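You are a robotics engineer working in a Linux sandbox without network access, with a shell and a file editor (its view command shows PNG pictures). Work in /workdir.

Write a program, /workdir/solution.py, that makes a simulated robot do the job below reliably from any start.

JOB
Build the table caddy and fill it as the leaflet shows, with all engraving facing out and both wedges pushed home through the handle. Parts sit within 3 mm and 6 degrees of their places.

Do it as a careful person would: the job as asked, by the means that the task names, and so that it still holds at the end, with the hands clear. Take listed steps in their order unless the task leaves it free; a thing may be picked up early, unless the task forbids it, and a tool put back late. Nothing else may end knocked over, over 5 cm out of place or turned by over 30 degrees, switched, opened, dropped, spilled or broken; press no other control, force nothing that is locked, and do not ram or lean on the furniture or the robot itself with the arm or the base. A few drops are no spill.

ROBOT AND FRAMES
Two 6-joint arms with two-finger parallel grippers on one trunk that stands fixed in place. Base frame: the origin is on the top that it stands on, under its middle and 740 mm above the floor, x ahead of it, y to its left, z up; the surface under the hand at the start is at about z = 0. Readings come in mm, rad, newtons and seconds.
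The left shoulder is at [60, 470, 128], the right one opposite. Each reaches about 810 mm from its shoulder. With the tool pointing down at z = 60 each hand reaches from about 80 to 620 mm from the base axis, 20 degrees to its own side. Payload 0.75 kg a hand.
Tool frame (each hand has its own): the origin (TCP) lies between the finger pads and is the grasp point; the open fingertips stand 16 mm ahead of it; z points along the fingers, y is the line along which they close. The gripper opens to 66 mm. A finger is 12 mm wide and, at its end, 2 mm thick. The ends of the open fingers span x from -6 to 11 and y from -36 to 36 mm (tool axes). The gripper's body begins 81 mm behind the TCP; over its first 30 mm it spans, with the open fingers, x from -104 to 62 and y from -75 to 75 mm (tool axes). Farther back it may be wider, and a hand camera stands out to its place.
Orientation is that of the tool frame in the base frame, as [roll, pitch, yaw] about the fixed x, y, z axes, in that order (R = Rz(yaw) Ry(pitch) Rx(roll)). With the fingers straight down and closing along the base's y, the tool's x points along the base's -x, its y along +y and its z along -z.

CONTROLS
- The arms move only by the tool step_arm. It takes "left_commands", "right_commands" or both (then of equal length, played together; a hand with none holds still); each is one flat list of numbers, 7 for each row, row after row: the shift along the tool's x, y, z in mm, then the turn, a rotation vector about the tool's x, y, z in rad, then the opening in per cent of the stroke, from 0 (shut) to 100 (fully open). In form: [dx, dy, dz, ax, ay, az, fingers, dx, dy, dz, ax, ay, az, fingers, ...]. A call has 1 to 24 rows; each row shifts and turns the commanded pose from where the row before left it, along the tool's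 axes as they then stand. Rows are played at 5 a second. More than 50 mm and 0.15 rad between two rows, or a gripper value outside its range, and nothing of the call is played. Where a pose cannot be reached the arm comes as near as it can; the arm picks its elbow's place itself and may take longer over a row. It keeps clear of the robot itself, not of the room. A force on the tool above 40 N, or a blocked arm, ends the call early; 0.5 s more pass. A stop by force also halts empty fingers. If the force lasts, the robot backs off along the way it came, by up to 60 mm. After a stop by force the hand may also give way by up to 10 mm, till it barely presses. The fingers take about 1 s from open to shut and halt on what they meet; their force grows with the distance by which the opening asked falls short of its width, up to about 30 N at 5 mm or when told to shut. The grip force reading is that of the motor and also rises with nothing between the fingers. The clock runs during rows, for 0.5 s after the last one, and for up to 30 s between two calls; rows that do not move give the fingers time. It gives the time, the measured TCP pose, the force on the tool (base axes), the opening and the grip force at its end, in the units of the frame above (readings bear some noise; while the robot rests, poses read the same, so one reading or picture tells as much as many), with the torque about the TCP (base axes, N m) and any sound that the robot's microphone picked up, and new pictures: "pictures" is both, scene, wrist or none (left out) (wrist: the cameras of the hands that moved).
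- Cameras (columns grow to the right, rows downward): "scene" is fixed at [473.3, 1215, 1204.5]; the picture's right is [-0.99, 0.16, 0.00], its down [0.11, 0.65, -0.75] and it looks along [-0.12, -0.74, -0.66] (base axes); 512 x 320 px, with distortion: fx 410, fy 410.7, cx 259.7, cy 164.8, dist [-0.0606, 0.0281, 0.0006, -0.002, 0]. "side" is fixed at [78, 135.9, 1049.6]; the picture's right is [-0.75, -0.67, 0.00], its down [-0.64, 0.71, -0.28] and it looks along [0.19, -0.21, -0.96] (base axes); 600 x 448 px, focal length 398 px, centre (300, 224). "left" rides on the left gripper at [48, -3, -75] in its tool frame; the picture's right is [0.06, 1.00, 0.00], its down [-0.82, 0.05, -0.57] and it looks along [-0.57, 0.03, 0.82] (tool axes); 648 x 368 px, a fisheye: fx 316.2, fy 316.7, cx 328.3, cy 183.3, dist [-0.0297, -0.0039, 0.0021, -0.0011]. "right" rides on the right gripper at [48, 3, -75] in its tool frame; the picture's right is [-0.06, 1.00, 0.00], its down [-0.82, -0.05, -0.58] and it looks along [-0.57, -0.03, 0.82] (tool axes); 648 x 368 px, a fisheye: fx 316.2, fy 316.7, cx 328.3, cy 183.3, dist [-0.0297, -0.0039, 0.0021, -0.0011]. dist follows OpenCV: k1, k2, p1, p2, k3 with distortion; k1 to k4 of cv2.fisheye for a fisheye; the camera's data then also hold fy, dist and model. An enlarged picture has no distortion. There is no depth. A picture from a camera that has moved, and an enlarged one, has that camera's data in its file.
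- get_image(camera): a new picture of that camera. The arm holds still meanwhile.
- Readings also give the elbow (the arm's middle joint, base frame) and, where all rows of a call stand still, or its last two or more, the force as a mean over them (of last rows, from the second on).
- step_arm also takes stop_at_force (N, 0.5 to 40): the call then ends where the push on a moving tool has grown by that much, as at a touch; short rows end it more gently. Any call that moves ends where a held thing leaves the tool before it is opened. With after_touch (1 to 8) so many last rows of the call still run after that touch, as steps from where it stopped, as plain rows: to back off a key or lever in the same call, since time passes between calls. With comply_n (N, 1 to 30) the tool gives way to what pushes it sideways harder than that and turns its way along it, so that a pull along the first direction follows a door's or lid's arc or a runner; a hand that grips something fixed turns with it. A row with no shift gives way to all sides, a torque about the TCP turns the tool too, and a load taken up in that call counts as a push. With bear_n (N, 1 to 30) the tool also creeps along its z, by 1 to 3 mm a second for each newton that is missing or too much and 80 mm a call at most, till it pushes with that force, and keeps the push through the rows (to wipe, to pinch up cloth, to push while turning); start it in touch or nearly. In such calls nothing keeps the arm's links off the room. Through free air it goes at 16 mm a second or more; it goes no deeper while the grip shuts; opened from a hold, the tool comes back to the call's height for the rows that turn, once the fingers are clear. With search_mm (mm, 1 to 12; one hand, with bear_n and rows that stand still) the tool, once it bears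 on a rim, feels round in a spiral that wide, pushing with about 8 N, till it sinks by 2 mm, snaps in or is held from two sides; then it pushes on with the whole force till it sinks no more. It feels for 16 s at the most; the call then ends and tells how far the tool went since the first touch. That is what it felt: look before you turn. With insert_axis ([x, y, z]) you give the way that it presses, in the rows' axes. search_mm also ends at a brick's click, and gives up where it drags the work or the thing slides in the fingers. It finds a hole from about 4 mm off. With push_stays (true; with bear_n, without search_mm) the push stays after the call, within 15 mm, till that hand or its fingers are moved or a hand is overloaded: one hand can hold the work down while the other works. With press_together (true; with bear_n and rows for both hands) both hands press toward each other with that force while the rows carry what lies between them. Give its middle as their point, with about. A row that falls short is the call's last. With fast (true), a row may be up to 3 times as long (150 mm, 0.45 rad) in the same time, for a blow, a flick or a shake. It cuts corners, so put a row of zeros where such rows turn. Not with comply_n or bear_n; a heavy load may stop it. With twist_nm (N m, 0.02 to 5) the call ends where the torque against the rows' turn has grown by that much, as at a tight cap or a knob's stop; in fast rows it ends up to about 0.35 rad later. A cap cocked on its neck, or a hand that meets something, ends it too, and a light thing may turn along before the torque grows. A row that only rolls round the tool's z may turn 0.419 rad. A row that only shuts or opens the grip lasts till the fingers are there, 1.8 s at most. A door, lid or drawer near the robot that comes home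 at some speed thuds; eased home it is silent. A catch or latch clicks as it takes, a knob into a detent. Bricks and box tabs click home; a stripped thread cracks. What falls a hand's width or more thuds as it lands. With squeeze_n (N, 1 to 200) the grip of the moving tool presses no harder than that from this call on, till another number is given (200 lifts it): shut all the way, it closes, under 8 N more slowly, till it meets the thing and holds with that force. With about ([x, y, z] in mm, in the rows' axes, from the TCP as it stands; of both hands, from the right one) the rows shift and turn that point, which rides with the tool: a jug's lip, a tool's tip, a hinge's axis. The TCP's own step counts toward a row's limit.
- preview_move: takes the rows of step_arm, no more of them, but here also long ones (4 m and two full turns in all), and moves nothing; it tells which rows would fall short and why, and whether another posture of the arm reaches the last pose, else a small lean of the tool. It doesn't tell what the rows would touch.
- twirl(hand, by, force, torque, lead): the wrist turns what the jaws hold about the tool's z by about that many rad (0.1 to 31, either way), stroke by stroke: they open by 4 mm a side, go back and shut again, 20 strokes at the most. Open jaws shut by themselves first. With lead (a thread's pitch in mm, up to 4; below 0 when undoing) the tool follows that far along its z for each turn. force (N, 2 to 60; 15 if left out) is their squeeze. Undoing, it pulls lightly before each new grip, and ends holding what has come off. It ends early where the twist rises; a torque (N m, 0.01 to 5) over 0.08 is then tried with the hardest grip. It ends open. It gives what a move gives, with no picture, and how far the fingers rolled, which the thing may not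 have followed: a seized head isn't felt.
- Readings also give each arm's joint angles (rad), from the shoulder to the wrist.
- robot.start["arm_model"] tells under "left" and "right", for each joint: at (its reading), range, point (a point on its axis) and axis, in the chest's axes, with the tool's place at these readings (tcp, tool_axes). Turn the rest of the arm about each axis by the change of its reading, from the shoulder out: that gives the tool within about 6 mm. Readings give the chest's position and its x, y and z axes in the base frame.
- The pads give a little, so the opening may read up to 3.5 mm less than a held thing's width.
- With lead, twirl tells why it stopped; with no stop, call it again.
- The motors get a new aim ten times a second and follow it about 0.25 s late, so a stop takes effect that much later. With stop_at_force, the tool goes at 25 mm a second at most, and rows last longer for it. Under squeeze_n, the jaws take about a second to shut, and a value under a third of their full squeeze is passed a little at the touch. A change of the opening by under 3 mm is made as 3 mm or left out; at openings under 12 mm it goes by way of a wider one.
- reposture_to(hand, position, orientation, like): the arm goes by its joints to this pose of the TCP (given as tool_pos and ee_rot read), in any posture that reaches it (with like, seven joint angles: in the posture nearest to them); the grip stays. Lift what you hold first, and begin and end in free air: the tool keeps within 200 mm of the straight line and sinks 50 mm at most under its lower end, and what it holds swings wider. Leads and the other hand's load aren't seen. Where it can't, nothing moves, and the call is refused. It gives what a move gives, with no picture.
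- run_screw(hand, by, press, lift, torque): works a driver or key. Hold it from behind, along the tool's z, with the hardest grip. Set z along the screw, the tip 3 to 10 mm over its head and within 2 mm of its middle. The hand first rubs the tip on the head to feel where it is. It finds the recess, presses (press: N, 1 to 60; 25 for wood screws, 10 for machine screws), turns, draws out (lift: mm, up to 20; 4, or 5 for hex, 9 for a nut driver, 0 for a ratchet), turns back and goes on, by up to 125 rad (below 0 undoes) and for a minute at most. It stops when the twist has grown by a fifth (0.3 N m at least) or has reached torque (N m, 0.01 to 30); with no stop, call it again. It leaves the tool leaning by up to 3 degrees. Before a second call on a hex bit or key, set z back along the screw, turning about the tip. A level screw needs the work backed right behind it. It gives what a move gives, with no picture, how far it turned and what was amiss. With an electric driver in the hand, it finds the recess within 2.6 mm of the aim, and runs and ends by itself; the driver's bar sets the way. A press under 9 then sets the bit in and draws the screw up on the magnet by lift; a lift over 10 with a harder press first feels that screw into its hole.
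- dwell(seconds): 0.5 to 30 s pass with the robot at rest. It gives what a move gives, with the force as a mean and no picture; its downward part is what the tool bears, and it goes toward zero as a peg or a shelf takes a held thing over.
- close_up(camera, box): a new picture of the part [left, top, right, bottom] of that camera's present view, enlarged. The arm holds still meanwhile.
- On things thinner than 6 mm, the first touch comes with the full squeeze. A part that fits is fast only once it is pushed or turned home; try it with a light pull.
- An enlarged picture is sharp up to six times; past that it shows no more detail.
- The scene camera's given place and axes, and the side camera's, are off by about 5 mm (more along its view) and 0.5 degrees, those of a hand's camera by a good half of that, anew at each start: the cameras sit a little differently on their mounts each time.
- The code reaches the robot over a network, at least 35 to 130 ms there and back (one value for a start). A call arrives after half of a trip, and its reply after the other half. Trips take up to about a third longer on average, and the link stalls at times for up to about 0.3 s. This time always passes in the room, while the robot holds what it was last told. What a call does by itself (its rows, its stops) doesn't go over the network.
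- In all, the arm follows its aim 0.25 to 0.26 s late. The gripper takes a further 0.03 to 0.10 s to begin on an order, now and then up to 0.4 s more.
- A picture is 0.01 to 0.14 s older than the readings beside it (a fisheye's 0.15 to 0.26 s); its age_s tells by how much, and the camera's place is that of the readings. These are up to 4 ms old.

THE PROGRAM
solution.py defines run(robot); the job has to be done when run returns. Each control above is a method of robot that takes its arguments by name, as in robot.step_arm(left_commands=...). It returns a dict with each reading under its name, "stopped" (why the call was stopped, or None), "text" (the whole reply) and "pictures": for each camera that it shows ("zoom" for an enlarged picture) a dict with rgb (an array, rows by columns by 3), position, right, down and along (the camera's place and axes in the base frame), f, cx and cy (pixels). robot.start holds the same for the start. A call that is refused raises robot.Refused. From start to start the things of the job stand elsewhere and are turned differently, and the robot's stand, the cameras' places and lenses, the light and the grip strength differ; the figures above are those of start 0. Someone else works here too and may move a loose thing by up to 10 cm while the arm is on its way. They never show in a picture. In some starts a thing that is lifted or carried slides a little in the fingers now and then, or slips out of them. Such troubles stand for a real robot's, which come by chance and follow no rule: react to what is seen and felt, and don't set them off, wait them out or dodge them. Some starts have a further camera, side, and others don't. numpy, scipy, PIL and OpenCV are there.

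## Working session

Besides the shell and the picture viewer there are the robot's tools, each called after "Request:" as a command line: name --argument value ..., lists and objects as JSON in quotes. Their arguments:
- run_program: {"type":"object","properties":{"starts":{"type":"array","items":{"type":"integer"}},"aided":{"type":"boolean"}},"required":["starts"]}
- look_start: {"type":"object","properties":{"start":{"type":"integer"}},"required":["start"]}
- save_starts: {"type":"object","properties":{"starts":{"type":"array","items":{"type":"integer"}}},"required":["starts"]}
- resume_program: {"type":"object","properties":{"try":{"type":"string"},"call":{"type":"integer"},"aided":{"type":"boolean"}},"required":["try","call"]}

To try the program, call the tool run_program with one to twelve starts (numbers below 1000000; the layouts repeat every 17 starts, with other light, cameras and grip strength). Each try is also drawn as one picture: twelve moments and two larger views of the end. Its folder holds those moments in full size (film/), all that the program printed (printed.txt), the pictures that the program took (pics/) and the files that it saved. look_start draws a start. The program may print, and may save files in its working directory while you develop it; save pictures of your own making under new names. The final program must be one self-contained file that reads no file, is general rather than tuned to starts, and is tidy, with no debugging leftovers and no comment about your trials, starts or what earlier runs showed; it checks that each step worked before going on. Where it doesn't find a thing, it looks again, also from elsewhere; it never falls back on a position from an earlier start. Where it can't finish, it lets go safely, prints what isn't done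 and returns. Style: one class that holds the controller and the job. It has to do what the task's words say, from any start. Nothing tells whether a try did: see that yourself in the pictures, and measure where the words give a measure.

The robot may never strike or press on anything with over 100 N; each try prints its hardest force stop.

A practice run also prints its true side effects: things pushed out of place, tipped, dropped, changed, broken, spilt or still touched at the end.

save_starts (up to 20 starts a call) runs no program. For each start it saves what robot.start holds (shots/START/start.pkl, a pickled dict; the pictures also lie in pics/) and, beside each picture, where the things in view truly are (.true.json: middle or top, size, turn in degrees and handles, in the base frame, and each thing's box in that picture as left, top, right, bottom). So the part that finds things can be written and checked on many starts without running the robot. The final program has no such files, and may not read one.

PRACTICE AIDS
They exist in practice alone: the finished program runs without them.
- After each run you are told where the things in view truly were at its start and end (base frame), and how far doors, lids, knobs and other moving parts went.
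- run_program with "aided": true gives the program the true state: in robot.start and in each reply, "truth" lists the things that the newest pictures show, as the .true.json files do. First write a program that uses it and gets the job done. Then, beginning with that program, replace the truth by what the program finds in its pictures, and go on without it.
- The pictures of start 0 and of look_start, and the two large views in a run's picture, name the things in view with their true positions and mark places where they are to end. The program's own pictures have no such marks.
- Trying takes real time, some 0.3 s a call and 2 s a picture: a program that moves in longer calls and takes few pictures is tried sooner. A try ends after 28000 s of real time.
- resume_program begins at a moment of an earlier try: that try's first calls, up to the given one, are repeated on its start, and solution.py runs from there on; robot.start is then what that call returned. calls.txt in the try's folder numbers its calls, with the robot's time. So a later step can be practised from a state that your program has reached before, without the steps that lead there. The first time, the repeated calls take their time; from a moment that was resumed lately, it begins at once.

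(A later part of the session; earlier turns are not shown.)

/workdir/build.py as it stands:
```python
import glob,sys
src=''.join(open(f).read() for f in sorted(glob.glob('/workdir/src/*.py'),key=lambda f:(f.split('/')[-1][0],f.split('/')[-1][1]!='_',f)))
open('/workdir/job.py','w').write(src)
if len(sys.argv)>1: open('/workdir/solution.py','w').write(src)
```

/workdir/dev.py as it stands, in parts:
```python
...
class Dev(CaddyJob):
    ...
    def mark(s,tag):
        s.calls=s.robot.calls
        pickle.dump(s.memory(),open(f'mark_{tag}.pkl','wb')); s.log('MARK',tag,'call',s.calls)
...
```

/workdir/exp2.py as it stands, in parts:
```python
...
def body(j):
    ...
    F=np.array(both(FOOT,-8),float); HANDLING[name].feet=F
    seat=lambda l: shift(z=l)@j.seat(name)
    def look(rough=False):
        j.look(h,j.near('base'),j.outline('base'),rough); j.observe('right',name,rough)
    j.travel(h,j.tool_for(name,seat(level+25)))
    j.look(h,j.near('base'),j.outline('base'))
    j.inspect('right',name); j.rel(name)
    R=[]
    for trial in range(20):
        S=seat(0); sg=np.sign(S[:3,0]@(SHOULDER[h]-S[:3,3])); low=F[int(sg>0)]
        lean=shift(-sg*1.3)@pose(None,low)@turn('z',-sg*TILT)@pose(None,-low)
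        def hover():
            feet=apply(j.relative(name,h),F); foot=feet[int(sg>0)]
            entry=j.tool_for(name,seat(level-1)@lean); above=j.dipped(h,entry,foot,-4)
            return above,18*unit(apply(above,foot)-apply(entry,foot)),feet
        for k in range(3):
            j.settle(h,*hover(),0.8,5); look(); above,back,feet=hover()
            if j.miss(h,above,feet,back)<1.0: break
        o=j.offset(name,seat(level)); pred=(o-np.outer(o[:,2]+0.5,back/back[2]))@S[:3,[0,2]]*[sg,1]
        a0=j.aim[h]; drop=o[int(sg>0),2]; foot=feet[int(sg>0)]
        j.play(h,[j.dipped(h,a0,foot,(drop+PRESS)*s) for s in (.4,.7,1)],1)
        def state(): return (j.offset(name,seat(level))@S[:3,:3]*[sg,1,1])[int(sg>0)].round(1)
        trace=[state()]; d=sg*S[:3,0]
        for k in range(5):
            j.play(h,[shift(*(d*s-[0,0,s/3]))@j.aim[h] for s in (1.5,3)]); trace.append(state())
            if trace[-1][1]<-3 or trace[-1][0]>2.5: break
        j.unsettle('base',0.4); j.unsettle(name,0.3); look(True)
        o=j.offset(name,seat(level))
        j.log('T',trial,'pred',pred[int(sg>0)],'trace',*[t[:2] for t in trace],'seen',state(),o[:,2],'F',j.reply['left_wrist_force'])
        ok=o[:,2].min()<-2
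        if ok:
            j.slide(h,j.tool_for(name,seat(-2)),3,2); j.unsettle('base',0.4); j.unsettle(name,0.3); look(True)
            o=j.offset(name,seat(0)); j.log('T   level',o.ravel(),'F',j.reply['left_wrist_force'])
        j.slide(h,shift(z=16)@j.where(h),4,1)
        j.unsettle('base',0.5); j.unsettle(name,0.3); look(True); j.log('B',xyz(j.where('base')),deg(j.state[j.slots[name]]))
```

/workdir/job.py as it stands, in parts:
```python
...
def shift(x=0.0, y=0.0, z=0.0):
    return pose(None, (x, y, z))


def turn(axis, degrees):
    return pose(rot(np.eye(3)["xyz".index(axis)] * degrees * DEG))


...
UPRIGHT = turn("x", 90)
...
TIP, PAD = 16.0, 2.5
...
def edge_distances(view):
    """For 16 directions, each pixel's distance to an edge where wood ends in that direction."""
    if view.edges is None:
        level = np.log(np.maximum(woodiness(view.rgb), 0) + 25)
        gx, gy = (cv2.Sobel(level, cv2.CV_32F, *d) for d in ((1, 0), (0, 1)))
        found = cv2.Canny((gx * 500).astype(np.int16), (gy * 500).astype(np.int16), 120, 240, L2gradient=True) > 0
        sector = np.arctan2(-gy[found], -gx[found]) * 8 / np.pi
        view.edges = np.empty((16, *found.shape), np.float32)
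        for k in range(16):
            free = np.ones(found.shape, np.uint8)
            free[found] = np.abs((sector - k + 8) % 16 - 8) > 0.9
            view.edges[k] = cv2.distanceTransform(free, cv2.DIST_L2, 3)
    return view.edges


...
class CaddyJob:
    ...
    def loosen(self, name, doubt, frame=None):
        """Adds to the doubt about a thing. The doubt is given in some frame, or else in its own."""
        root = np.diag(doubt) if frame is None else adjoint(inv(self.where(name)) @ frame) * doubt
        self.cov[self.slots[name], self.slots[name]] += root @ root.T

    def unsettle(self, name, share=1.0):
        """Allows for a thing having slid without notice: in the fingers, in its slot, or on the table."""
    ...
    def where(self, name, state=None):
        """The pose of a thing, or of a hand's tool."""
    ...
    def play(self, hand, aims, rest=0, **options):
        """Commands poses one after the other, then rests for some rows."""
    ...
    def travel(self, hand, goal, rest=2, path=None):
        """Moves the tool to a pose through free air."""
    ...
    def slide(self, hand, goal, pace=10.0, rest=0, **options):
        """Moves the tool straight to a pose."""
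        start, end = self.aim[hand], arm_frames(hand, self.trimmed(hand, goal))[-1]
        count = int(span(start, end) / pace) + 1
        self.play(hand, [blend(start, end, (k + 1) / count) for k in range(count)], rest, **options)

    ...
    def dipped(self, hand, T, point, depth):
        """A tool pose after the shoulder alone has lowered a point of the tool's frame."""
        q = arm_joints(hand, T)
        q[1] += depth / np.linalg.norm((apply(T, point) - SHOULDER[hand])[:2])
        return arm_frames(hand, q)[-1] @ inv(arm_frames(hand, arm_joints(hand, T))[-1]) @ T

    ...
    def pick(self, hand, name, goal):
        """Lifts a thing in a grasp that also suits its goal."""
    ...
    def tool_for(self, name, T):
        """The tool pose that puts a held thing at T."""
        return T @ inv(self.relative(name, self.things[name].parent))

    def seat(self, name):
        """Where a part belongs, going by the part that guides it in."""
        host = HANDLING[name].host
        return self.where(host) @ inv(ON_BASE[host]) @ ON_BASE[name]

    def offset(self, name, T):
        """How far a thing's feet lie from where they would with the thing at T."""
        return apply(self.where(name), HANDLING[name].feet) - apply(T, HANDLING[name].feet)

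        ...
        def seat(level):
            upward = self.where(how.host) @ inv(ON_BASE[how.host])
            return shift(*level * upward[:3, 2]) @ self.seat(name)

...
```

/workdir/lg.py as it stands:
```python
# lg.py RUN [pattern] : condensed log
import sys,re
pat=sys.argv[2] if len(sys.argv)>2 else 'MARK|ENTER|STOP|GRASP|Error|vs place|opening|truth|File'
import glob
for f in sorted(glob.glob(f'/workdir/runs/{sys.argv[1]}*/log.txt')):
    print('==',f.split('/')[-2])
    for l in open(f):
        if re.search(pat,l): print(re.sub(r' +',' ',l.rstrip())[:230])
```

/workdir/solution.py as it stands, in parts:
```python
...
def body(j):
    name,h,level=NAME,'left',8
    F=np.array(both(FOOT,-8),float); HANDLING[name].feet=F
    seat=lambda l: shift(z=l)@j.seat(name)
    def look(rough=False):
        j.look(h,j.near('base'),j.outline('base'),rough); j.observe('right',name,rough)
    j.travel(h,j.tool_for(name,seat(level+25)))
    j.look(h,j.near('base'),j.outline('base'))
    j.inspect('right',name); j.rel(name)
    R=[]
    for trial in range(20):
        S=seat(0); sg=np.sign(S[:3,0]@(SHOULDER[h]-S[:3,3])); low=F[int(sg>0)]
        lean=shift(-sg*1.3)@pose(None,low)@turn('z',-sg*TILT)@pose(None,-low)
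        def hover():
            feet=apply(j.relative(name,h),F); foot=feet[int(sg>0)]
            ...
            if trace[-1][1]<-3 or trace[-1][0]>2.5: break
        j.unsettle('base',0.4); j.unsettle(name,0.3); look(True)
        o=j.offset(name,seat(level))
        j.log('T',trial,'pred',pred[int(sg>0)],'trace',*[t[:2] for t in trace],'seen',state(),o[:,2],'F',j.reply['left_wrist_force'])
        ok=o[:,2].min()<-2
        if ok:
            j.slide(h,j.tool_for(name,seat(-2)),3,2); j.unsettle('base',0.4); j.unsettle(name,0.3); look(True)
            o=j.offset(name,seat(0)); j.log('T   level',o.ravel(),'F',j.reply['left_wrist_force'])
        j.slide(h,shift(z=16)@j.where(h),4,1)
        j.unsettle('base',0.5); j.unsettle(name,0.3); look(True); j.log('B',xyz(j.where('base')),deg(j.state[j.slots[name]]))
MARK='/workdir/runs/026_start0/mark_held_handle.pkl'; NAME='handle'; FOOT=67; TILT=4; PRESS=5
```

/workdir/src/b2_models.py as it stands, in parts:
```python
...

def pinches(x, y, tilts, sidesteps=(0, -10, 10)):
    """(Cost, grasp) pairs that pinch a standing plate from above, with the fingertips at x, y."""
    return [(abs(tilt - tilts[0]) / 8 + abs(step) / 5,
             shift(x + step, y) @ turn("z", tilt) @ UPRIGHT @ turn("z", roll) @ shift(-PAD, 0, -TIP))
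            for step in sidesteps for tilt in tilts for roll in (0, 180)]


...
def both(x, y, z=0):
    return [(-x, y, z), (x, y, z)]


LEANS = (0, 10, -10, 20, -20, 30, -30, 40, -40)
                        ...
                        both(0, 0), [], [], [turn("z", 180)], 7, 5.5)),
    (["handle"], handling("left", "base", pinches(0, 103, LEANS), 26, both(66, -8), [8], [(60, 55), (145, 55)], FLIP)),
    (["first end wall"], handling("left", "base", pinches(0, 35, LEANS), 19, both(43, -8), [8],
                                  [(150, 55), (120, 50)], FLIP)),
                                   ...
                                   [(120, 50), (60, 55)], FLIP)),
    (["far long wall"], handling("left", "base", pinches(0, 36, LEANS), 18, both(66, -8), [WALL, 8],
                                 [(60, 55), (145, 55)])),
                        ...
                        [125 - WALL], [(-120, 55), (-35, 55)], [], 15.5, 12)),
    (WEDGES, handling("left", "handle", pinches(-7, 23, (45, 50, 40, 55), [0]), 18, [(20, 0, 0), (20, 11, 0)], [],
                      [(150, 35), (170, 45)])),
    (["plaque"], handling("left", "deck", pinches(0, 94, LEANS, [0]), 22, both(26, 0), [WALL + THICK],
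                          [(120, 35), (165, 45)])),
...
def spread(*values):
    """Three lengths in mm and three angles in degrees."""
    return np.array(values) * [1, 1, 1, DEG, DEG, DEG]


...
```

```bash
cd /workdir && python3 lg.py 028 '\] T|Error|File|STOP'; grep '] B ' runs/028_start0/log.txt | awk 'NR%3==1' | sed 's/  */ /g'
```

```text
== 028_start0
[144] T 0 pred [-1.32 0.24] trace [-0.7 -6.9] [-0.9 -7.1] seen [ 1.3 -6.6 1.6] [ 0.23 -6.57] F [1.5, -1.3, 2.8]
[147] T level [-0.99 0.99 -0.95 -1. 0.67 -0.23] F [-2.3, 6.5, 2.5]
[175] T 1 pred [-2.27 0.45] trace [-5.6 -1.6] [-7. -2.2] [-7.8 -2.8] [-8.4 -3.3] seen [-3.1 -0.3 -1.1] [ 5.55 -0.3 ] F [5.9, -4.9, 9.4]
[206] T 2 pred [-1.41 0.7 ] trace [-4.4 -1.6] [-4.4 -1.7] [-5.4 -2.3] [-7.3 -3.3] seen [-2.2 -0.4 -0.9] [ 6.18 -0.37] F [5.3, -4.0, 9.8]
[219] T 3 pred [-1.38 -0.61] trace [-5.7 -2. ] [-5.9 -2.2] [-8.8 -4.1] seen [-2.3 -0.4 -1.6] [ 4.71 -0.42] F [6.2, -6.1, 9.5]
[230] T 4 pred [-1.15 -0.7 ] trace [-4.6 -1.5] [-5. -1.8] [-6.8 -2.8] [-7.4 -3.2] seen [-1.3 -0.3 -1.2] [ 4.94 -0.26] F [4.3, -2.1, 7.1]
[243] T 5 pred [-1.12 -0.09] trace [-4.6 -1.6] [-4.9 -1.7] [-6. -2.3] [-7.3 -3.2] seen [-2.2 -0.4 -1.2] [ 6.06 -0.39] F [4.5, -4.6, 9.8]
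[260] T 6 pred [-1.3 0.12] trace [-3.5 -2.2] [-3.9 -2.3] [-4.1 -2.6] [-1. -5.6] seen [ 0.1 -6. 0.2] [ 5.59 -6.04] F [1.9, -0.9, 2.9]
[263] T level [-0.36 0.03 -0.51 -0.36 0.14 -0.37] F [-0.4, 2.2, 4.7]
[283] T 7 pred [-1.46 -0.23] trace [ 0. -6.2] [-0.2 -6.5] seen [ 2.4 -6.1 2.6] [ 0.94 -6.09] F [-1.1, 4.9, -0.2]
[286] T level [-1.3 1.23 -1.17 -1.3 1.28 -0.43] F [-1.5, 4.1, 2.2]
[314] T 8 pred [-0.66 -0.16] trace [-4.3 -1.6] [-4.3 -1.7] [-4.3 -1.8] [-5.3 -2.4] [-6.3 -3.5] seen [-0.5 -0.5 0.4] [ 5.73 -0.45] F [6.2, -7.0, 10.2]
[332] T 9 pred [-1.93 -0.07] trace [-1. -6.2] [-1. -6.3] seen [ 0.5 -6.4 0.9] [ 2.4 -6.38] F [1.7, -0.2, 3.0]
[335] T level [-0.36 0.42 -0.5 -0.36 -0.11 -0.3 ] F [-0.3, 2.4, 2.9]
[343] T 10 pred [-2.11 -0.67] trace [-2.2 -5.3] [-1.8 -5.8] seen [ 1.2 -5.3 1.8] [ 3.16 -5.27] F [0.2, 2.6, 0.2]
[347] T level [-1.31 1.32 -1.16 -1.31 1.25 -0.31] F [-1.7, 4.9, 2.8]
[367] T 11 pred [-1.65 0.12] trace [-1.7 -4.8] [-1.6 -5.5] seen [ 0.3 -5.3 0.7] [ 2.95 -5.35] F [1.5, -2.2, 2.6]
[370] T level [-0.29 0.38 -0.48 -0.29 0.23 -0.45] F [-0.5, 5.8, 4.2]
[382] T 12 pred [-2.27 -0.42] trace [-6.7 -2.2] [-6.7 -2.2] [-6.7 -2.3] [-6.5 -2.2] [-6.9 -2.5] [-7.5 -3. ] seen [-2.3 -0.7 -0.2] [ 7.79 -0.67] F [5.6, -4.7, 9.7]
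[394] T 13 pred [-0.84 -0.25] trace [-4. -2.8] [-4.4 -3. ] [-4.3 -3. ] [-4.4 -3. ] [-4.7 -3.2] seen [-0.3 -1.6 -0.6] [ 5.55 -1.64] F [5.0, -3.6, 7.9]
[406] T 14 pred [-1.81 0.04] trace [-1.7 -5.5] [-1.4 -5.6] seen [ 1.1 -5.6 1.4] [ 2.08 -5.6 ] F [0.9, 1.6, 2.6]
[409] T level [-0.15 0.21 -0.33 -0.15 0.3 -0.35] F [0.5, 1.6, 3.9]
[420] T 15 pred [-1.77 -0.46] trace [-2.1 -5.2] [-1.7 -5.6] seen [-0.4 -5.9 -0.1] [ 4.32 -5.93] F [1.3, -2.1, 2.7]
[424] T level [ 0.11 -0.06 -0.16 0.11 0.26 -0.52] F [0.3, 0.6, 5.3]
[448] T 16 pred [-0.8 0.61] trace [-3.9 -1.2] [-4.4 -1.6] [-4.6 -1.8] [-4.9 -2.1] [-4.9 -2.3] [-5.9 -2.7] seen [ 0.2 -0.3 0.4] [ 6.33 -0.26] F [5.5, -4.5, 9.2]
[463] T 17 pred [-0.91 -0.57] trace [-1.5 -4.1] [-1.6 -5.3] seen [-0.1 -5.3 0.4] [ 4.17 -5.32] F [1.6, -1.7, 2.7]
[466] T level [ 0.62 -0.79 0.23 0.62 -0.49 -0.41] F [-0.7, -0.1, 4.7]
[496] T 18 pred [-1.19 0.01] trace [-4.5 -1.7] [-4.7 -1.9] [-6. -2.5] [-7. -2.9] [-6.2 -2.7] [-5.7 -2.7] seen [-0.2 -0.3 0.8] [ 7.19 -0.33] F [5.6, -1.1, 8.3]
[511] T 19 pred [-1.33 -0.43] trace [-1.5 -5.2] [-1.5 -5.9] seen [ 0.1 -6.3 0.8] [ 2.49 -6.33] F [0.1, -2.3, 3.3]
[514] T level [-0.45 0.51 -0.53 -0.45 0.93 -0.31] F [-0.2, 3.3, 3.9]
[149] B [235.62 8.29 5.28 -0.04 0.04 179.87] [ 2.37 1.11 1.03 -0.58 -0.29 2.12]
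[222] B [235.62 8.23 5.23 -0.03 0.09 179.91] [17.9 1.84 -2.68 1.28 -0.49 10.26]
[266] B [235.33 10.47 5.18 -0.03 0.09 179.79] [29.86 1.88 -4.85 2.41 -0.75 16.76]
[337] B [ 234.71 17.31 5.15 -0.02 0.1 -179.95] [38.74 2.98 -6.29 3.13 -0.79 21.59]
[385] B [ 234.43 27.52 5.1 -0.01 0.12 -179.52] [45.71 3.83 -5.92 2.98 -0.46 25.85]
[426] B [ 233.76 35.52 5.09 -0. 0.12 -179.99] [54.99 3.65 -6.1 3.09 -0.34 30.31]
[499] B [234.12 39.65 5.07 0. 0.13 179.4 ] [63.83 4.65 -4.54 2.26 -0.14 35.53]
```

```bash
cd /workdir && python3 - <<'EOF'
s=open('exp2.py').read()
a=s.index("        j.play(h,[j.dipped(h,a0,foot,(drop+PRESS)"); b=s.index("        j.unsettle('base',0.4); j.unsettle(name,0.3); look(True)\n        o=j.offset(name,seat(level))")
s=s[:a]+'''        def state(): return (j.offset(name,seat(level))@S[:3,:3]*[sg,1,1])[int(sg>0)].round(1)
        d=sg*S[:3,0]; trace=[]
        for k in range(4):
            step=(state()[1]+PRESS)*(1 if k==0 else 0.9)
            j.play(h,[j.dipped(h,j.aim[h],foot,step*s) for s in ((.4,.7,1) if k==0 else (1,))],1); trace.append(state())
            if trace[-1][1]<-PRESS+0.7: break
        trace.append([99,99])
        for k in range(5):
            j.play(h,[shift(*(d*s))@j.aim[h] for s in ((2,4,6) if k==0 else (1.5,3))]); trace.append(state())
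            if trace[-1][0]>0.5: break
        j.play(h,[j.dipped(h,j.aim[h],foot,s) for s in (1.5,3,4.5)],1); trace.append(state())
        j.loosen(name,spread(0,0,0,.3,0,0),j.where(h))
'''+s[b:]
s=s.replace('shift(-sg*1.3)','shift(-sg*INSET)').replace('range(20)','range(16)')
open('exp3.py','w').write(s)
EOF
(cat exp3.py; echo "MARK='/workdir/runs/026_start0/mark_held_handle.pkl'; NAME='handle'; FOOT=67; TILT=6.5; PRESS=2; INSET=2") > solution.py
```

```text
(no output)
```

Request:
resume_program --try "026_start0" --call 53

```text
start 0: the program ran to its end; ended at 596 s after 364 calls; force stops 0; side effects: tc handle is still touched; picture: runs/029_start0/film.png
truly, at the start (base frame, mm): caddy base middle [244.0, -34.0, 5.0], turned 148.0 degrees; caddy end wall middle [240.0, 245.0, 40.0], turned -90.0 degrees; engraved caddy wall middle [350.0, 245.0, 37.0], turned -90.0 degrees; caddy end wall middle [295.0, 245.0, 40.0], turned -90.0 degrees; engraved caddy wall middle [405.0, 245.0, 37.0], turned -90.0 degrees; caddy handle middle [460.0, 245.0, 75.0], turned -90.0 degrees; ketchup bottle middle [156.0, -211.0, 73.0], turned -103.0 degrees; mustard bottle middle [430.0, -214.0, 73.0], turned -83.0 degrees; salt shaker middle [242.0, -450.0, 44.0], turned 36.0 degrees; pepper shaker middle [558.0, -278.0, 44.0], turned 161.0 degrees; toothpick dispenser middle [518.0, -362.0, 44.0], turned -139.0 degrees; caddy deck middle [315.0, -290.0, 23.0], turned -90.0 degrees; caddy wedge middle [445.0, -102.0, 24.0], turned -90.0 degrees; menu plaque middle [445.0, 50.0, 64.0], turned -90.0 degrees; caddy leaflet middle [600.0, 28.0, 133.0], turned -91.0 degrees
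truly, at the end (base frame, mm): caddy base middle [217.0, 54.0, 5.0], turned -174.0 degrees; caddy end wall middle [240.0, 245.0, 40.0], turned -90.0 degrees; engraved caddy wall middle [350.0, 245.0, 37.0], turned -90.0 degrees; caddy end wall middle [295.0, 245.0, 40.0], turned -90.0 degrees; engraved caddy wall middle [405.0, 245.0, 37.0], turned -90.0 degrees; caddy handle middle [206.0, 56.0, 92.0], turned 7.0 degrees; ketchup bottle middle [156.0, -211.0, 73.0], turned -103.0 degrees; mustard bottle middle [430.0, -214.0, 73.0], turned -83.0 degrees; salt shaker middle [242.0, -450.0, 44.0], turned 36.0 degrees; pepper shaker middle [558.0, -278.0, 44.0], turned 161.0 degrees; toothpick dispenser middle [518.0, -362.0, 44.0], turned -139.0 degrees; caddy deck middle [315.0, -290.0, 23.0], turned -90.0 degrees; caddy wedge middle [445.0, -37.0, 24.0], turned -90.0 degrees; caddy wedge middle [445.0, -102.0, 24.0], turned -90.0 degrees; menu plaque middle [445.0, 50.0, 64.0], turned -90.0 degrees; caddy leaflet middle [600.0, 28.0, 133.0], turned -91.0 degrees
```

```bash
cd /workdir && python3 lg.py 029 '\] T|Error|File|STOP'; grep '] B ' runs/029_start0/log.txt | awk 'NR%3==1' | sed 's/  */ /g'
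```

```text
== 029_start0
[158] T 0 pred [-1.83 -0.92] trace [-2.4 -0.2] [-3.9 -0.9] [-4.8 -1.1] [-4.9 -1.1] [99, 99] [-5.4 -1.5] [-6.7 -2.4] [-6.8 -2.6] [-6.5 -2.6] [-6.2 -2.3] [-6.3 -2.5] seen [-0.7 -0.1 -2.3] [12.96 -0.1 ] F [6.8, -4.8, 12.0]
[196] T 1 pred [-2.31 -0.3 ] trace [-4.2 -0.4] [-4.9 -0.5] [-5.2 -0.7] [-5.6 -0.9] [99, 99] [-7.8 -2.1] [-8.2 -2.5] [-8. -2.6] [-7.7 -2.8] [-6.6 -2.3] [-6.3 -2.6] seen [-1. -0.1 -0.6] [13.09 -0.13] F [5.2, 0.5, 10.8]
[230] T 2 pred [-2.28 0.46] trace [-2.4 -0.8] [-2.3 -1. ] [-1.9 -1.7] [99, 99] [-0.6 -3.7] [-0.3 -4.8] [-0.3 -4.8] [-0.9 -5.1] [-0.7 -5.1] [-0.6 -5.3] seen [ 0.1 -4.8 0.2] [11.74 -4.8 ] F [6.0, -6.3, 8.2]
[235] T level [-0.56 0.62 -0.6 -0.55 0.33 0.11] F [-2.2, 6.2, 2.4]
[250] T 3 pred [-2.58 -0.89] trace [-2.7 -0.7] [-2.7 -2.5] [99, 99] [-1.9 -4. ] [-1.4 -4.6] [-1.6 -4.7] [-2. -4.7] [-1.4 -5. ] [-1. -5.] seen [-0.3 -4.5 0.2] [13.11 -4.53] F [4.6, -1.4, 5.2]
[255] T level [-0.96 1.03 -0.88 -0.94 0.58 0.21] F [-1.2, 6.1, 3.1]
[298] T 4 pred [-2.45 0.28] trace [-2.6 -0.3] [-5.3 -1.7] [99, 99] [-5.4 -1.8] [-4.2 -1.8] [-3.9 -1.8] [-4. -1.8] [-2.9 -1.5] [-2.9 -1.6] seen [1.9 0. 2. ] [13.89 0.03] F [4.5, 0.4, 8.9]
[350] T 5 pred [-2.03 -0.81] trace [-1.5 -3.6] [99, 99] [-1.6 -3.7] [-1. -4.5] [-0.9 -4.4] [-1.3 -4.5] [-1.1 -4.9] [-1.1 -5. ] seen [-0.2 -4.7 -0. ] [11.39 -4.72] F [6.4, -4.8, 8.3]
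[355] T level [-0.56 0.7 -0.58 -0.55 0.27 0.14] F [-1.0, 5.5, 2.1]
[383] T 6 pred [-1.75 -0.23] trace [-1.9 -3.9] [99, 99] [-1.7 -4.1] [-0.7 -4.7] [-1. -4.8] [-1.1 -4.9] [ 0.5 -4.3] [ 0.6 -4.2] seen [-0.2 -4.5 0.3] [13.04 -4.46] F [3.9, -2.4, 5.5]
[388] T level [-0.63 0.68 -0.58 -0.62 0.25 0.16] F [-1.0, 3.0, 3.0]
[410] T 7 pred [-2.08 0.21] trace [-2.3 -1.8] [99, 99] [-1.5 -3.2] [-0. -3.8] [-0. -3.8] [-0.3 -4. ] [-0.2 -4.4] [ 0.1 -4.3] seen [-0. -4.5 0.5] [13.12 -4.48] F [4.5, 0.8, 5.4]
[415] T level [-0.24 0.29 -0.34 -0.23 0.19 0.09] F [-1.6, 6.0, 2.8]
[437] T 8 pred [-1.68 -0.94] trace [-2.1 -2.1] [99, 99] [-0.6 -4.6] [-0.6 -4.9] [-1. -5.1] [-1.1 -5. ] [-0.9 -5.2] [-0.6 -5.1] seen [-0.4 -4.7 -0. ] [12.46 -4.66] F [5.6, -1.6, 6.9]
[442] T level [-0.71 0.82 -0.62 -0.67 0.25 0.3 ] F [-0.4, 5.0, 3.4]
[464] T 9 pred [-2.68 0.04] trace [-4.6 -0.4] [-5.7 -1. ] [-5.9 -1.1] [-6.5 -1.4] [99, 99] [-8.8 -2.8] [-8.6 -2.8] [-7.4 -2.7] [ 4.6 -2.8] [ 2.3 -3.9] seen [12.2 0.3 0.9] [8.4 0.27] F [3.0, 0.1, 6.7]
[487] T 10 pred [-2.64 0.04] trace [-1.1 -5.1] [99, 99] [-1.1 -5. ] [-1.2 -5. ] [-1.3 -5.1] [-0.7 -4.7] [-0.3 -4.8] [-0.1 -4.8] seen [-0.2 -4.5 0.1] [12.49 -4.48] F [3.7, 3.5, 3.3]
[492] T level [-0.45 0.53 -0.46 -0.42 0.12 0.12] F [-0.7, 3.7, 3.1]
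[510] T 11 pred [-2.13 -0.14] trace [-4. -0.5] [-6.3 -1.5] [99, 99] [-6.2 -1.6] [-6. -1.6] [-5.9 -1.7] [-5.8 -1.5] [-4.7 -1.1] [-4.5 -1.3] seen [-0.4 -0.1 0.7] [15.95 -0.11] F [5.4, -1.1, 10.4]
[529] T 12 pred [-2.96 -0.25] trace [-3. -1.1] [-3. -1.8] [99, 99] [-1.2 -2.4] [-1.3 -2.3] [ 2.2 -2.2] [ 1.9 -2.3] seen [-0.4 -4. 0.3] [16.14 -4.03] F [2.1, 0.5, 5.0]
[534] T level [-1.29 1.44 -0.98 -1.23 0.74 0.33] F [-0.4, 5.5, 1.7]
[555] T 13 pred [-1.52 0.46] trace [-1.5 -1.5] [99, 99] [-2.2 -2.2] [-2.2 -2.2] [-1.6 -1.9] [-1.2 -1.8] [-0.5 -1.4] [ 0.4 -1.3] seen [ 0.2 -1.5 0.8] [16.95 -1.48] F [4.1, 3.4, 5.8]
[572] T 14 pred [-1.59 -0.93] trace [-2.3 -2.8] [99, 99] [-1.3 -4.1] [-1.3 -4.1] [-1.1 -4.3] [-0.7 -4.2] [-0.1 -4.1] [ 0.2 -4. ] seen [-0.4 -4.4 0.3] [14.03 -4.37] F [3.6, 3.4, 5.2]
[578] T level [-0.74 0.87 -0.38 -0.68 0.24 0.19] F [-0.5, 4.5, 1.3]
[592] T 15 pred [-1.1 -0.2] trace [-1.5 -1.5] [99, 99] [-1.4 -1.6] [-1.6 -1.6] [-1.5 -1.6] [-1. -1.6] [-0.7 -1.5] [-0.6 -1.5] seen [-0. -1.6 0.2] [16.53 -1.58] F [5.7, -0.3, 7.7]
[161] B [236.66 7.95 5.25 -0.03 0.04 179.63] [ 3.51 1.71 -0.57 0.17 -0.14 2.78]
[257] B [ 233.37 19.11 5.23 -0.05 0.07 -178.73] [ 5.61 2.49 -7.96 3.78 -0.26 4.3 ]
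[390] B [ 230.89 25.63 5.21 -0.06 0.09 -177.39] [ 9.22 3.33 -8.62 4.08 -0.32 6.57]
[467] B [ 227.74 34.21 5.19 -0.07 0.09 -176.4 ] [ 19.48 4.83 -10.28 4.88 0.07 12.05]
[537] B [ 225.15 45.11 5.18 -0.07 0.09 -174.95] [ 22.16 5.65 -12.16 5.84 0.03 13.65]
[595] B [ 219.62 53.6 5.17 -0.07 0.1 -174.77] [ 19.8 6.53 -12.46 5.98 0.17 12.53]
```

```bash
cd /workdir && python3 - <<'EOF'
def sub(path, old, new, count=1):
    s=open(path).read()
    assert old in s, (path, old)
    open(path,'w').write(s.replace(old,new,count))
m='src/b2_models.py'
sub(m,'def pinches(x, y, tilts, sidesteps=(0, -10, 10)):','def pinches(places, y, tilts):')
sub(m,'''    return [(abs(tilt - tilts[0]) / 8 + abs(step) / 5,
             shift(x + step, y) @ turn("z", tilt) @ UPRIGHT @ turn("z", roll) @ shift(-PAD, 0, -TIP))
            for step in sidesteps for tilt in tilts for roll in (0, 180)]''','''    return [(abs(tilt - tilts[0]) / 10, shift(x, y) @ turn("z", tilt) @ UPRIGHT @ turn("z", roll) @ shift(-PAD, 0, -TIP))
            for x in places for tilt in tilts for roll in (0, 180)]''')
sub(m,'pinches(0, 103, LEANS), 26, both(66, -8)','pinches([0], 105, LEANS), 24, both(67, -8)')
sub(m,'pinches(0, 35, LEANS), 19, both(43, -8)','pinches([-20, 20], 30, LEANS), 30, both(44, -8)',2)
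sub(m,'pinches(0, 36, LEANS), 18, both(66, -8)','pinches([0], 36, LEANS), 18, both(67, -8)',2)
sub(m,'pinches(-7, 23, (45, 50, 40, 55), [0])','pinches([-7], 23, (45, 50, 40, 55))')
sub(m,'pinches(0, 94, LEANS, [0]), 22, both(26, 0)','pinches([0], 88, LEANS), 28, both(27.5, 0)')
s=open('exp3.py').read()
s=s.replace("    j.travel(h,j.tool_for(name,seat(level+25)))","    j.pick(h,name,j.seat(name)); j.mark('held')\n    j.travel(h,j.tool_for(name,seat(level+25)))")
s=s.replace("spread(0,0,0,.3,0,0),j.where(h))","spread(0,0,0,.7,0,.3),j.where(h)@shift(z=10))")
s=s.replace("j.unsettle('base',0.5); j.unsettle(name,0.3); look(True)","j.unsettle('base',0.5); j.unsettle(name,0.3); j.loosen(name,spread(0,0,0,.7,0,.3),j.where(h)@shift(z=10)); look(True)")
s=s.replace("for s in (1.5,3,4.5)],1)","for s in (2,4,6)],1)")
s=s.replace("j.slide(h,shift(z=16)@j.where(h),4,1)","j.trim[h]*=0.3; j.slide(h,shift(z=20)@j.where(h),4,1); j.trim[h]*=0")
open('exp4.py','w').write(s)
EOF
python3 build.py; (cat exp4.py; echo "MARK='/workdir/runs/026_start3/mark_handle.pkl'; NAME='first end wall'; FOOT=44; TILT=6.5; PRESS=1.7; INSET=1.8") > solution.py
```

```text
(no output)
```

Request:
resume_program --try "026_start3" --call 103

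```text
start 3: the program ran to its end; ended at 713 s after 360 calls; force stops 0; side effects: tc end0 is still touched; picture: runs/030_start3/film.png
truly, at the start (base frame, mm): caddy base middle [194.0, -79.0, 5.0], turned -29.0 degrees; caddy end wall middle [190.0, 195.0, 40.0], turned -90.0 degrees; engraved caddy wall middle [300.0, 195.0, 37.0], turned -90.0 degrees; caddy end wall middle [245.0, 195.0, 40.0], turned -90.0 degrees; engraved caddy wall middle [355.0, 195.0, 37.0], turned -90.0 degrees; caddy handle middle [410.0, 195.0, 75.0], turned -90.0 degrees; ketchup bottle middle [201.0, -594.0, 73.0], turned -132.0 degrees; mustard bottle middle [383.0, -552.0, 73.0], turned 131.0 degrees; salt shaker middle [566.0, -514.0, 44.0], turned 27.0 degrees; pepper shaker middle [414.0, -239.0, 44.0], turned 66.0 degrees; toothpick dispenser middle [531.0, -310.0, 44.0], turned -9.0 degrees; caddy deck middle [265.0, -340.0, 23.0], turned -90.0 degrees; caddy wedge middle [395.0, -87.0, 24.0], turned -90.0 degrees; caddy wedge middle [395.0, -152.0, 24.0], turned -90.0 degrees; menu plaque middle [395.0, 0.0, 64.0], turned -90.0 degrees; folded orange t-shirt middle [279.0, 833.0, 52.0], turned -90.0 degrees
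truly, at the end (base frame, mm): caddy base middle [176.0, 44.0, 5.0], turned 0.0 degrees; caddy end wall middle [271.0, 56.0, 55.0], turned -90.0 degrees; engraved caddy wall middle [300.0, 201.0, 37.0], turned -90.0 degrees; caddy end wall middle [245.0, 195.0, 40.0], turned -90.0 degrees; engraved caddy wall middle [355.0, 195.0, 37.0], turned -90.0 degrees; caddy handle middle [176.0, 47.0, 69.0], turned 0.0 degrees; ketchup bottle middle [201.0, -594.0, 73.0], turned -132.0 degrees; mustard bottle middle [383.0, -552.0, 73.0], turned 131.0 degrees; salt shaker middle [566.0, -514.0, 44.0], turned 27.0 degrees; pepper shaker middle [414.0, -239.0, 44.0], turned 66.0 degrees; toothpick dispenser middle [531.0, -310.0, 44.0], turned -9.0 degrees; caddy deck middle [265.0, -340.0, 23.0], turned -90.0 degrees; caddy wedge middle [395.0, -87.0, 24.0], turned -90.0 degrees; caddy wedge middle [395.0, -152.0, 24.0], turned -90.0 degrees; menu plaque middle [395.0, 0.0, 64.0], turned -90.0 degrees; caddy leaflet middle [559.0, -31.0, 133.0], turned -89.0 degrees
```

```bash
cd /workdir && python3 lg.py 030 '\] T|Error|File|STOP|GRASP|MARK'; grep '] B ' runs/030_start3/log.txt | awk 'NR%3==1' | sed 's/  */ /g'
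```

```text
== 030_start3
[222] GRASP first end wall 8.1 q [-49. -16. 148. -39. 31. 72.] [-52. 24. 97. -30. 40. 61.] z [ 0. -0.5 -0.87] [-0.02 -0.5 -0.87] 0.1s
[241] MARK held call 114
[266] T 0 pred [-1.13 0.21] trace [-1.8 0.6] [-1.4 -2. ] [99, 99] [ 0.6 -4.9] [ 1.4 -5.4] seen [-0.3 -5.6 -0.1] [-5.61 3.87] F [0.2, -1.0, 2.9]
[270] T level [ 0.42 -0.05 -0.12 0.08 -0.04 0.02] F [-4.7, 7.6, 5.6]
[292] T 1 pred [-1.34 -0.33] trace [-1.8 -0.7] [-1.6 -2.2] [99, 99] [-0.4 -3.8] [ 2.3 -5.3] [ 2.8 -5.3] seen [-0.4 -6. -0.1] [-5.96 4.31] F [1.8, -4.1, 3.6]
[296] T level [ 0.13 -0.09 -0.07 -0.17 -0.08 1.24] F [-3.2, 5.0, 4.8]
[316] T 2 pred [-2.04 -0.15] trace [-2.6 -1.1] [99, 99] [-0.2 -3.4] [ 1.2 -4.1] [ 1.4 -4.2] seen [-0.1 -5. -0.1] [-4.95 5.13] F [0.0, -2.2, 1.8]
[320] T level [ 0.03 0.18 -0.39 -0.22 0.18 -0.3 ] F [-2.6, 6.0, 5.8]
[342] T 3 pred [-2.42 -0.27] trace [-3. -0.9] [-3. -1.1] [99, 99] [-0.1 -3.2] [ 0.7 -3.3] [ 1.5 -4.2] seen [-0.2 -4.9 0. ] [-4.88 5.32] F [1.0, -3.5, 3.2]
[346] T level [ 0.06 -0.4 0.09 0.34 -0.37 2.3 ] F [-1.1, 3.6, 6.3]
[374] T 4 pred [-1.31 -0.5 ] trace [-1.3 -1.7] [99, 99] [ 1. -4.6] [ 1.5 -4.9] seen [-0.1 -5.7 0.2] [-5.69 3.82] F [-1.2, -0.9, 2.1]
[377] T level [ 0.18 -0.39 -0.25 0.09 -0.39 -0. ] F [-3.4, 5.2, 5.3]
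[395] T 5 pred [-1.13 0.26] trace [-1.1 -0.8] [-0.2 -1.7] [99, 99] [ 0.5 -2.8] [ 0.5 -2.9] [ 2.5 -2.3] [ 2.5 -2.4] seen [ 0. -3.4 0.5] [-3.41 11.64] F [4.7, -10.1, 2.6]
[400] T level [-0.07 -0.01 -0.36 0.02 -0. -0.09] F [-1.7, 4.4, 6.0]
[430] T 6 pred [-1.86 0.08] trace [-2.5 -0.1] [-2.6 -0.3] [-1.2 -2.3] [99, 99] [-1. -3.2] [-0.8 -3.2] [ 1.3 -2.3] [ 1.3 -2.3] seen [-0.3 -3.5 0.1] [-3.54 12.25] F [3.8, -7.5, 3.8]
[434] T level [ 0.22 -0.09 -0.08 0.16 -0.08 0.75] F [-2.0, 2.8, 6.7]
[461] T 7 pred [-0.75 -0.42] trace [-2.7 -1.6] [99, 99] [-1.3 -4.2] [-1.4 -4.1] [-0.2 -3.8] [ 1.6 -3.1] [ 1.8 -3. ] seen [-0.4 -4.1 0.3] [-4.12 13.96] F [4.7, -11.2, 1.8]
[466] T level [ 0.06 0.04 -0.17 0.01 0.05 1.09] F [-2.0, 4.3, 6.1]
[497] T 8 pred [-0.81 0.03] trace [-1.3 -1.3] [99, 99] [-1.3 -3.2] [-1.3 -3.3] [ 0.1 -2.7] [ 2.4 -1.9] [ 2.7 -2. ] seen [ 0.1 -3. 0.5] [-3.01 15.22] F [3.1, -9.3, 5.0]
[502] T level [ 0.15 -0.12 0.22 -0.05 -0.07 2.96] F [-2.2, 4.0, 5.8]
[526] T 9 pred [-2.09 -0.85] trace [-3. -1.4] [99, 99] [-3.1 -1.6] [-1.2 -3. ] [-1.1 -3. ] [ 0.7 -2.7] [ 1. -2.7] seen [ 0.1 -3.3 0.4] [-3.34 12.26] F [3.6, -7.7, 1.6]
[532] T level [-0.02 -0.28 -0.08 0.1 -0.26 1.61] F [-2.4, 4.6, 6.8]
[559] T 10 pred [-1.21 -0.03] trace [-2.2 -1. ] [-1.9 -2. ] [99, 99] [-1.3 -4.9] [-1.3 -4.9] [-1.4 -4.7] [ 0.6 -4.1] [ 0.8 -4. ] seen [-0.3 -4.7 0.3] [-4.73 11.29] F [4.8, -11.5, 3.7]
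[565] T level [ 0.09 -0.51 -0.01 0.64 -0.47 2.39] F [-2.3, 5.3, 7.6]
[600] T 11 pred [-1.81 -0.24] trace [-2.7 -2.1] [99, 99] [-1.7 -4.8] [-1.6 -4.7] [-0.2 -4.1] [ 0.3 -3.7] [ 3.2 -2. ] [ 3.5 -1.9] seen [-0.3 -3.2 0.4] [-3.16 18.87] F [4.1, -12.1, 8.1]
[606] T level [ 0.07 -0.11 0.58 -0.09 -0.01 4.38] F [-1.8, 5.6, 8.4]
[630] T 12 pred [-1.59 0.59] trace [-1.6 -2.6] [99, 99] [-1.8 -5.1] [-1.9 -5.3] [-1.5 -5. ] [-0.2 -4.4] [ 1.3 -3.7] [ 1.7 -3.5] seen [-1. -4.3 0.3] [-4.3 14.71] F [4.5, -12.0, 5.1]
[635] T level [-0.71 -1.57 7.16 -0.85 -1.38 12.72] F [-2.6, 5.5, 12.5]
[661] T 13 pred [-1.27 -0.23] trace [-1.2 0.2] [-1.5 0.1] [-0.5 0.1] [-0.5 0.1] [99, 99] [ 0.3 -0.3] [ 0.2 -0.4] [ 0.2 -0.2] [ 1.3 -0.2] [ 1.6 -0.1] seen [ 0.9 -0.4 0.6] [-0.4 14.56] F [3.2, -8.7, 13.0]
[687] T 14 pred [-1.28 -0.05] trace [-2.6 0.9] [-1.1 0.7] [-0.9 0.4] [-0.9 0.4] [99, 99] [-0.8 -1. ] [-1. -1.] [-0.5 -0.9] [ 0.6 -0.7] [ 1.7 -0.7] seen [ 0.3 -0.8 0.6] [-0.76 15.36] F [4.1, -12.7, 15.8]
[708] T 15 pred [-1.37 -0.44] trace [-2.1 4.2] [-2.6 4. ] [-3.3 3.7] [-3. 3.6] [99, 99] [2.1 3.6] [2.8 3.4] seen [3.8 3.2 0.6] [ 3.15 12.96] F [1.6, -1.9, 31.8]
[273] B [221.38 12.43 5.37 0.06 0.1 178.87] [ 0.76 1.72 -0.93 0.6 0.46 0.53]
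[350] B [ 203.91 35.98 5.42 0.08 0.15 -179.29] [ 1.16 3.17 -0.74 0.38 0.26 2.17]
[437] B [ 191.7 46.22 5.47 0.12 0.17 -179.92] [ 9.55 8.16 -1.13 1.14 0.04 14.38]
[535] B [ 185.38 45.68 5.48 0.14 0.19 -179.81] [20.82 14.17 -1.04 0.82 0.09 31.99]
[639] B [ 180.01 43.8 5.49 0.13 0.19 -179.75] [35.47 24.76 -0.82 0.27 0.3 57.49]
[712] B [ 178.13 43.9 5.48 0.13 0.19 -179.82] [39.63 28.38 -0.6 -0.04 0.16 65.91]
```

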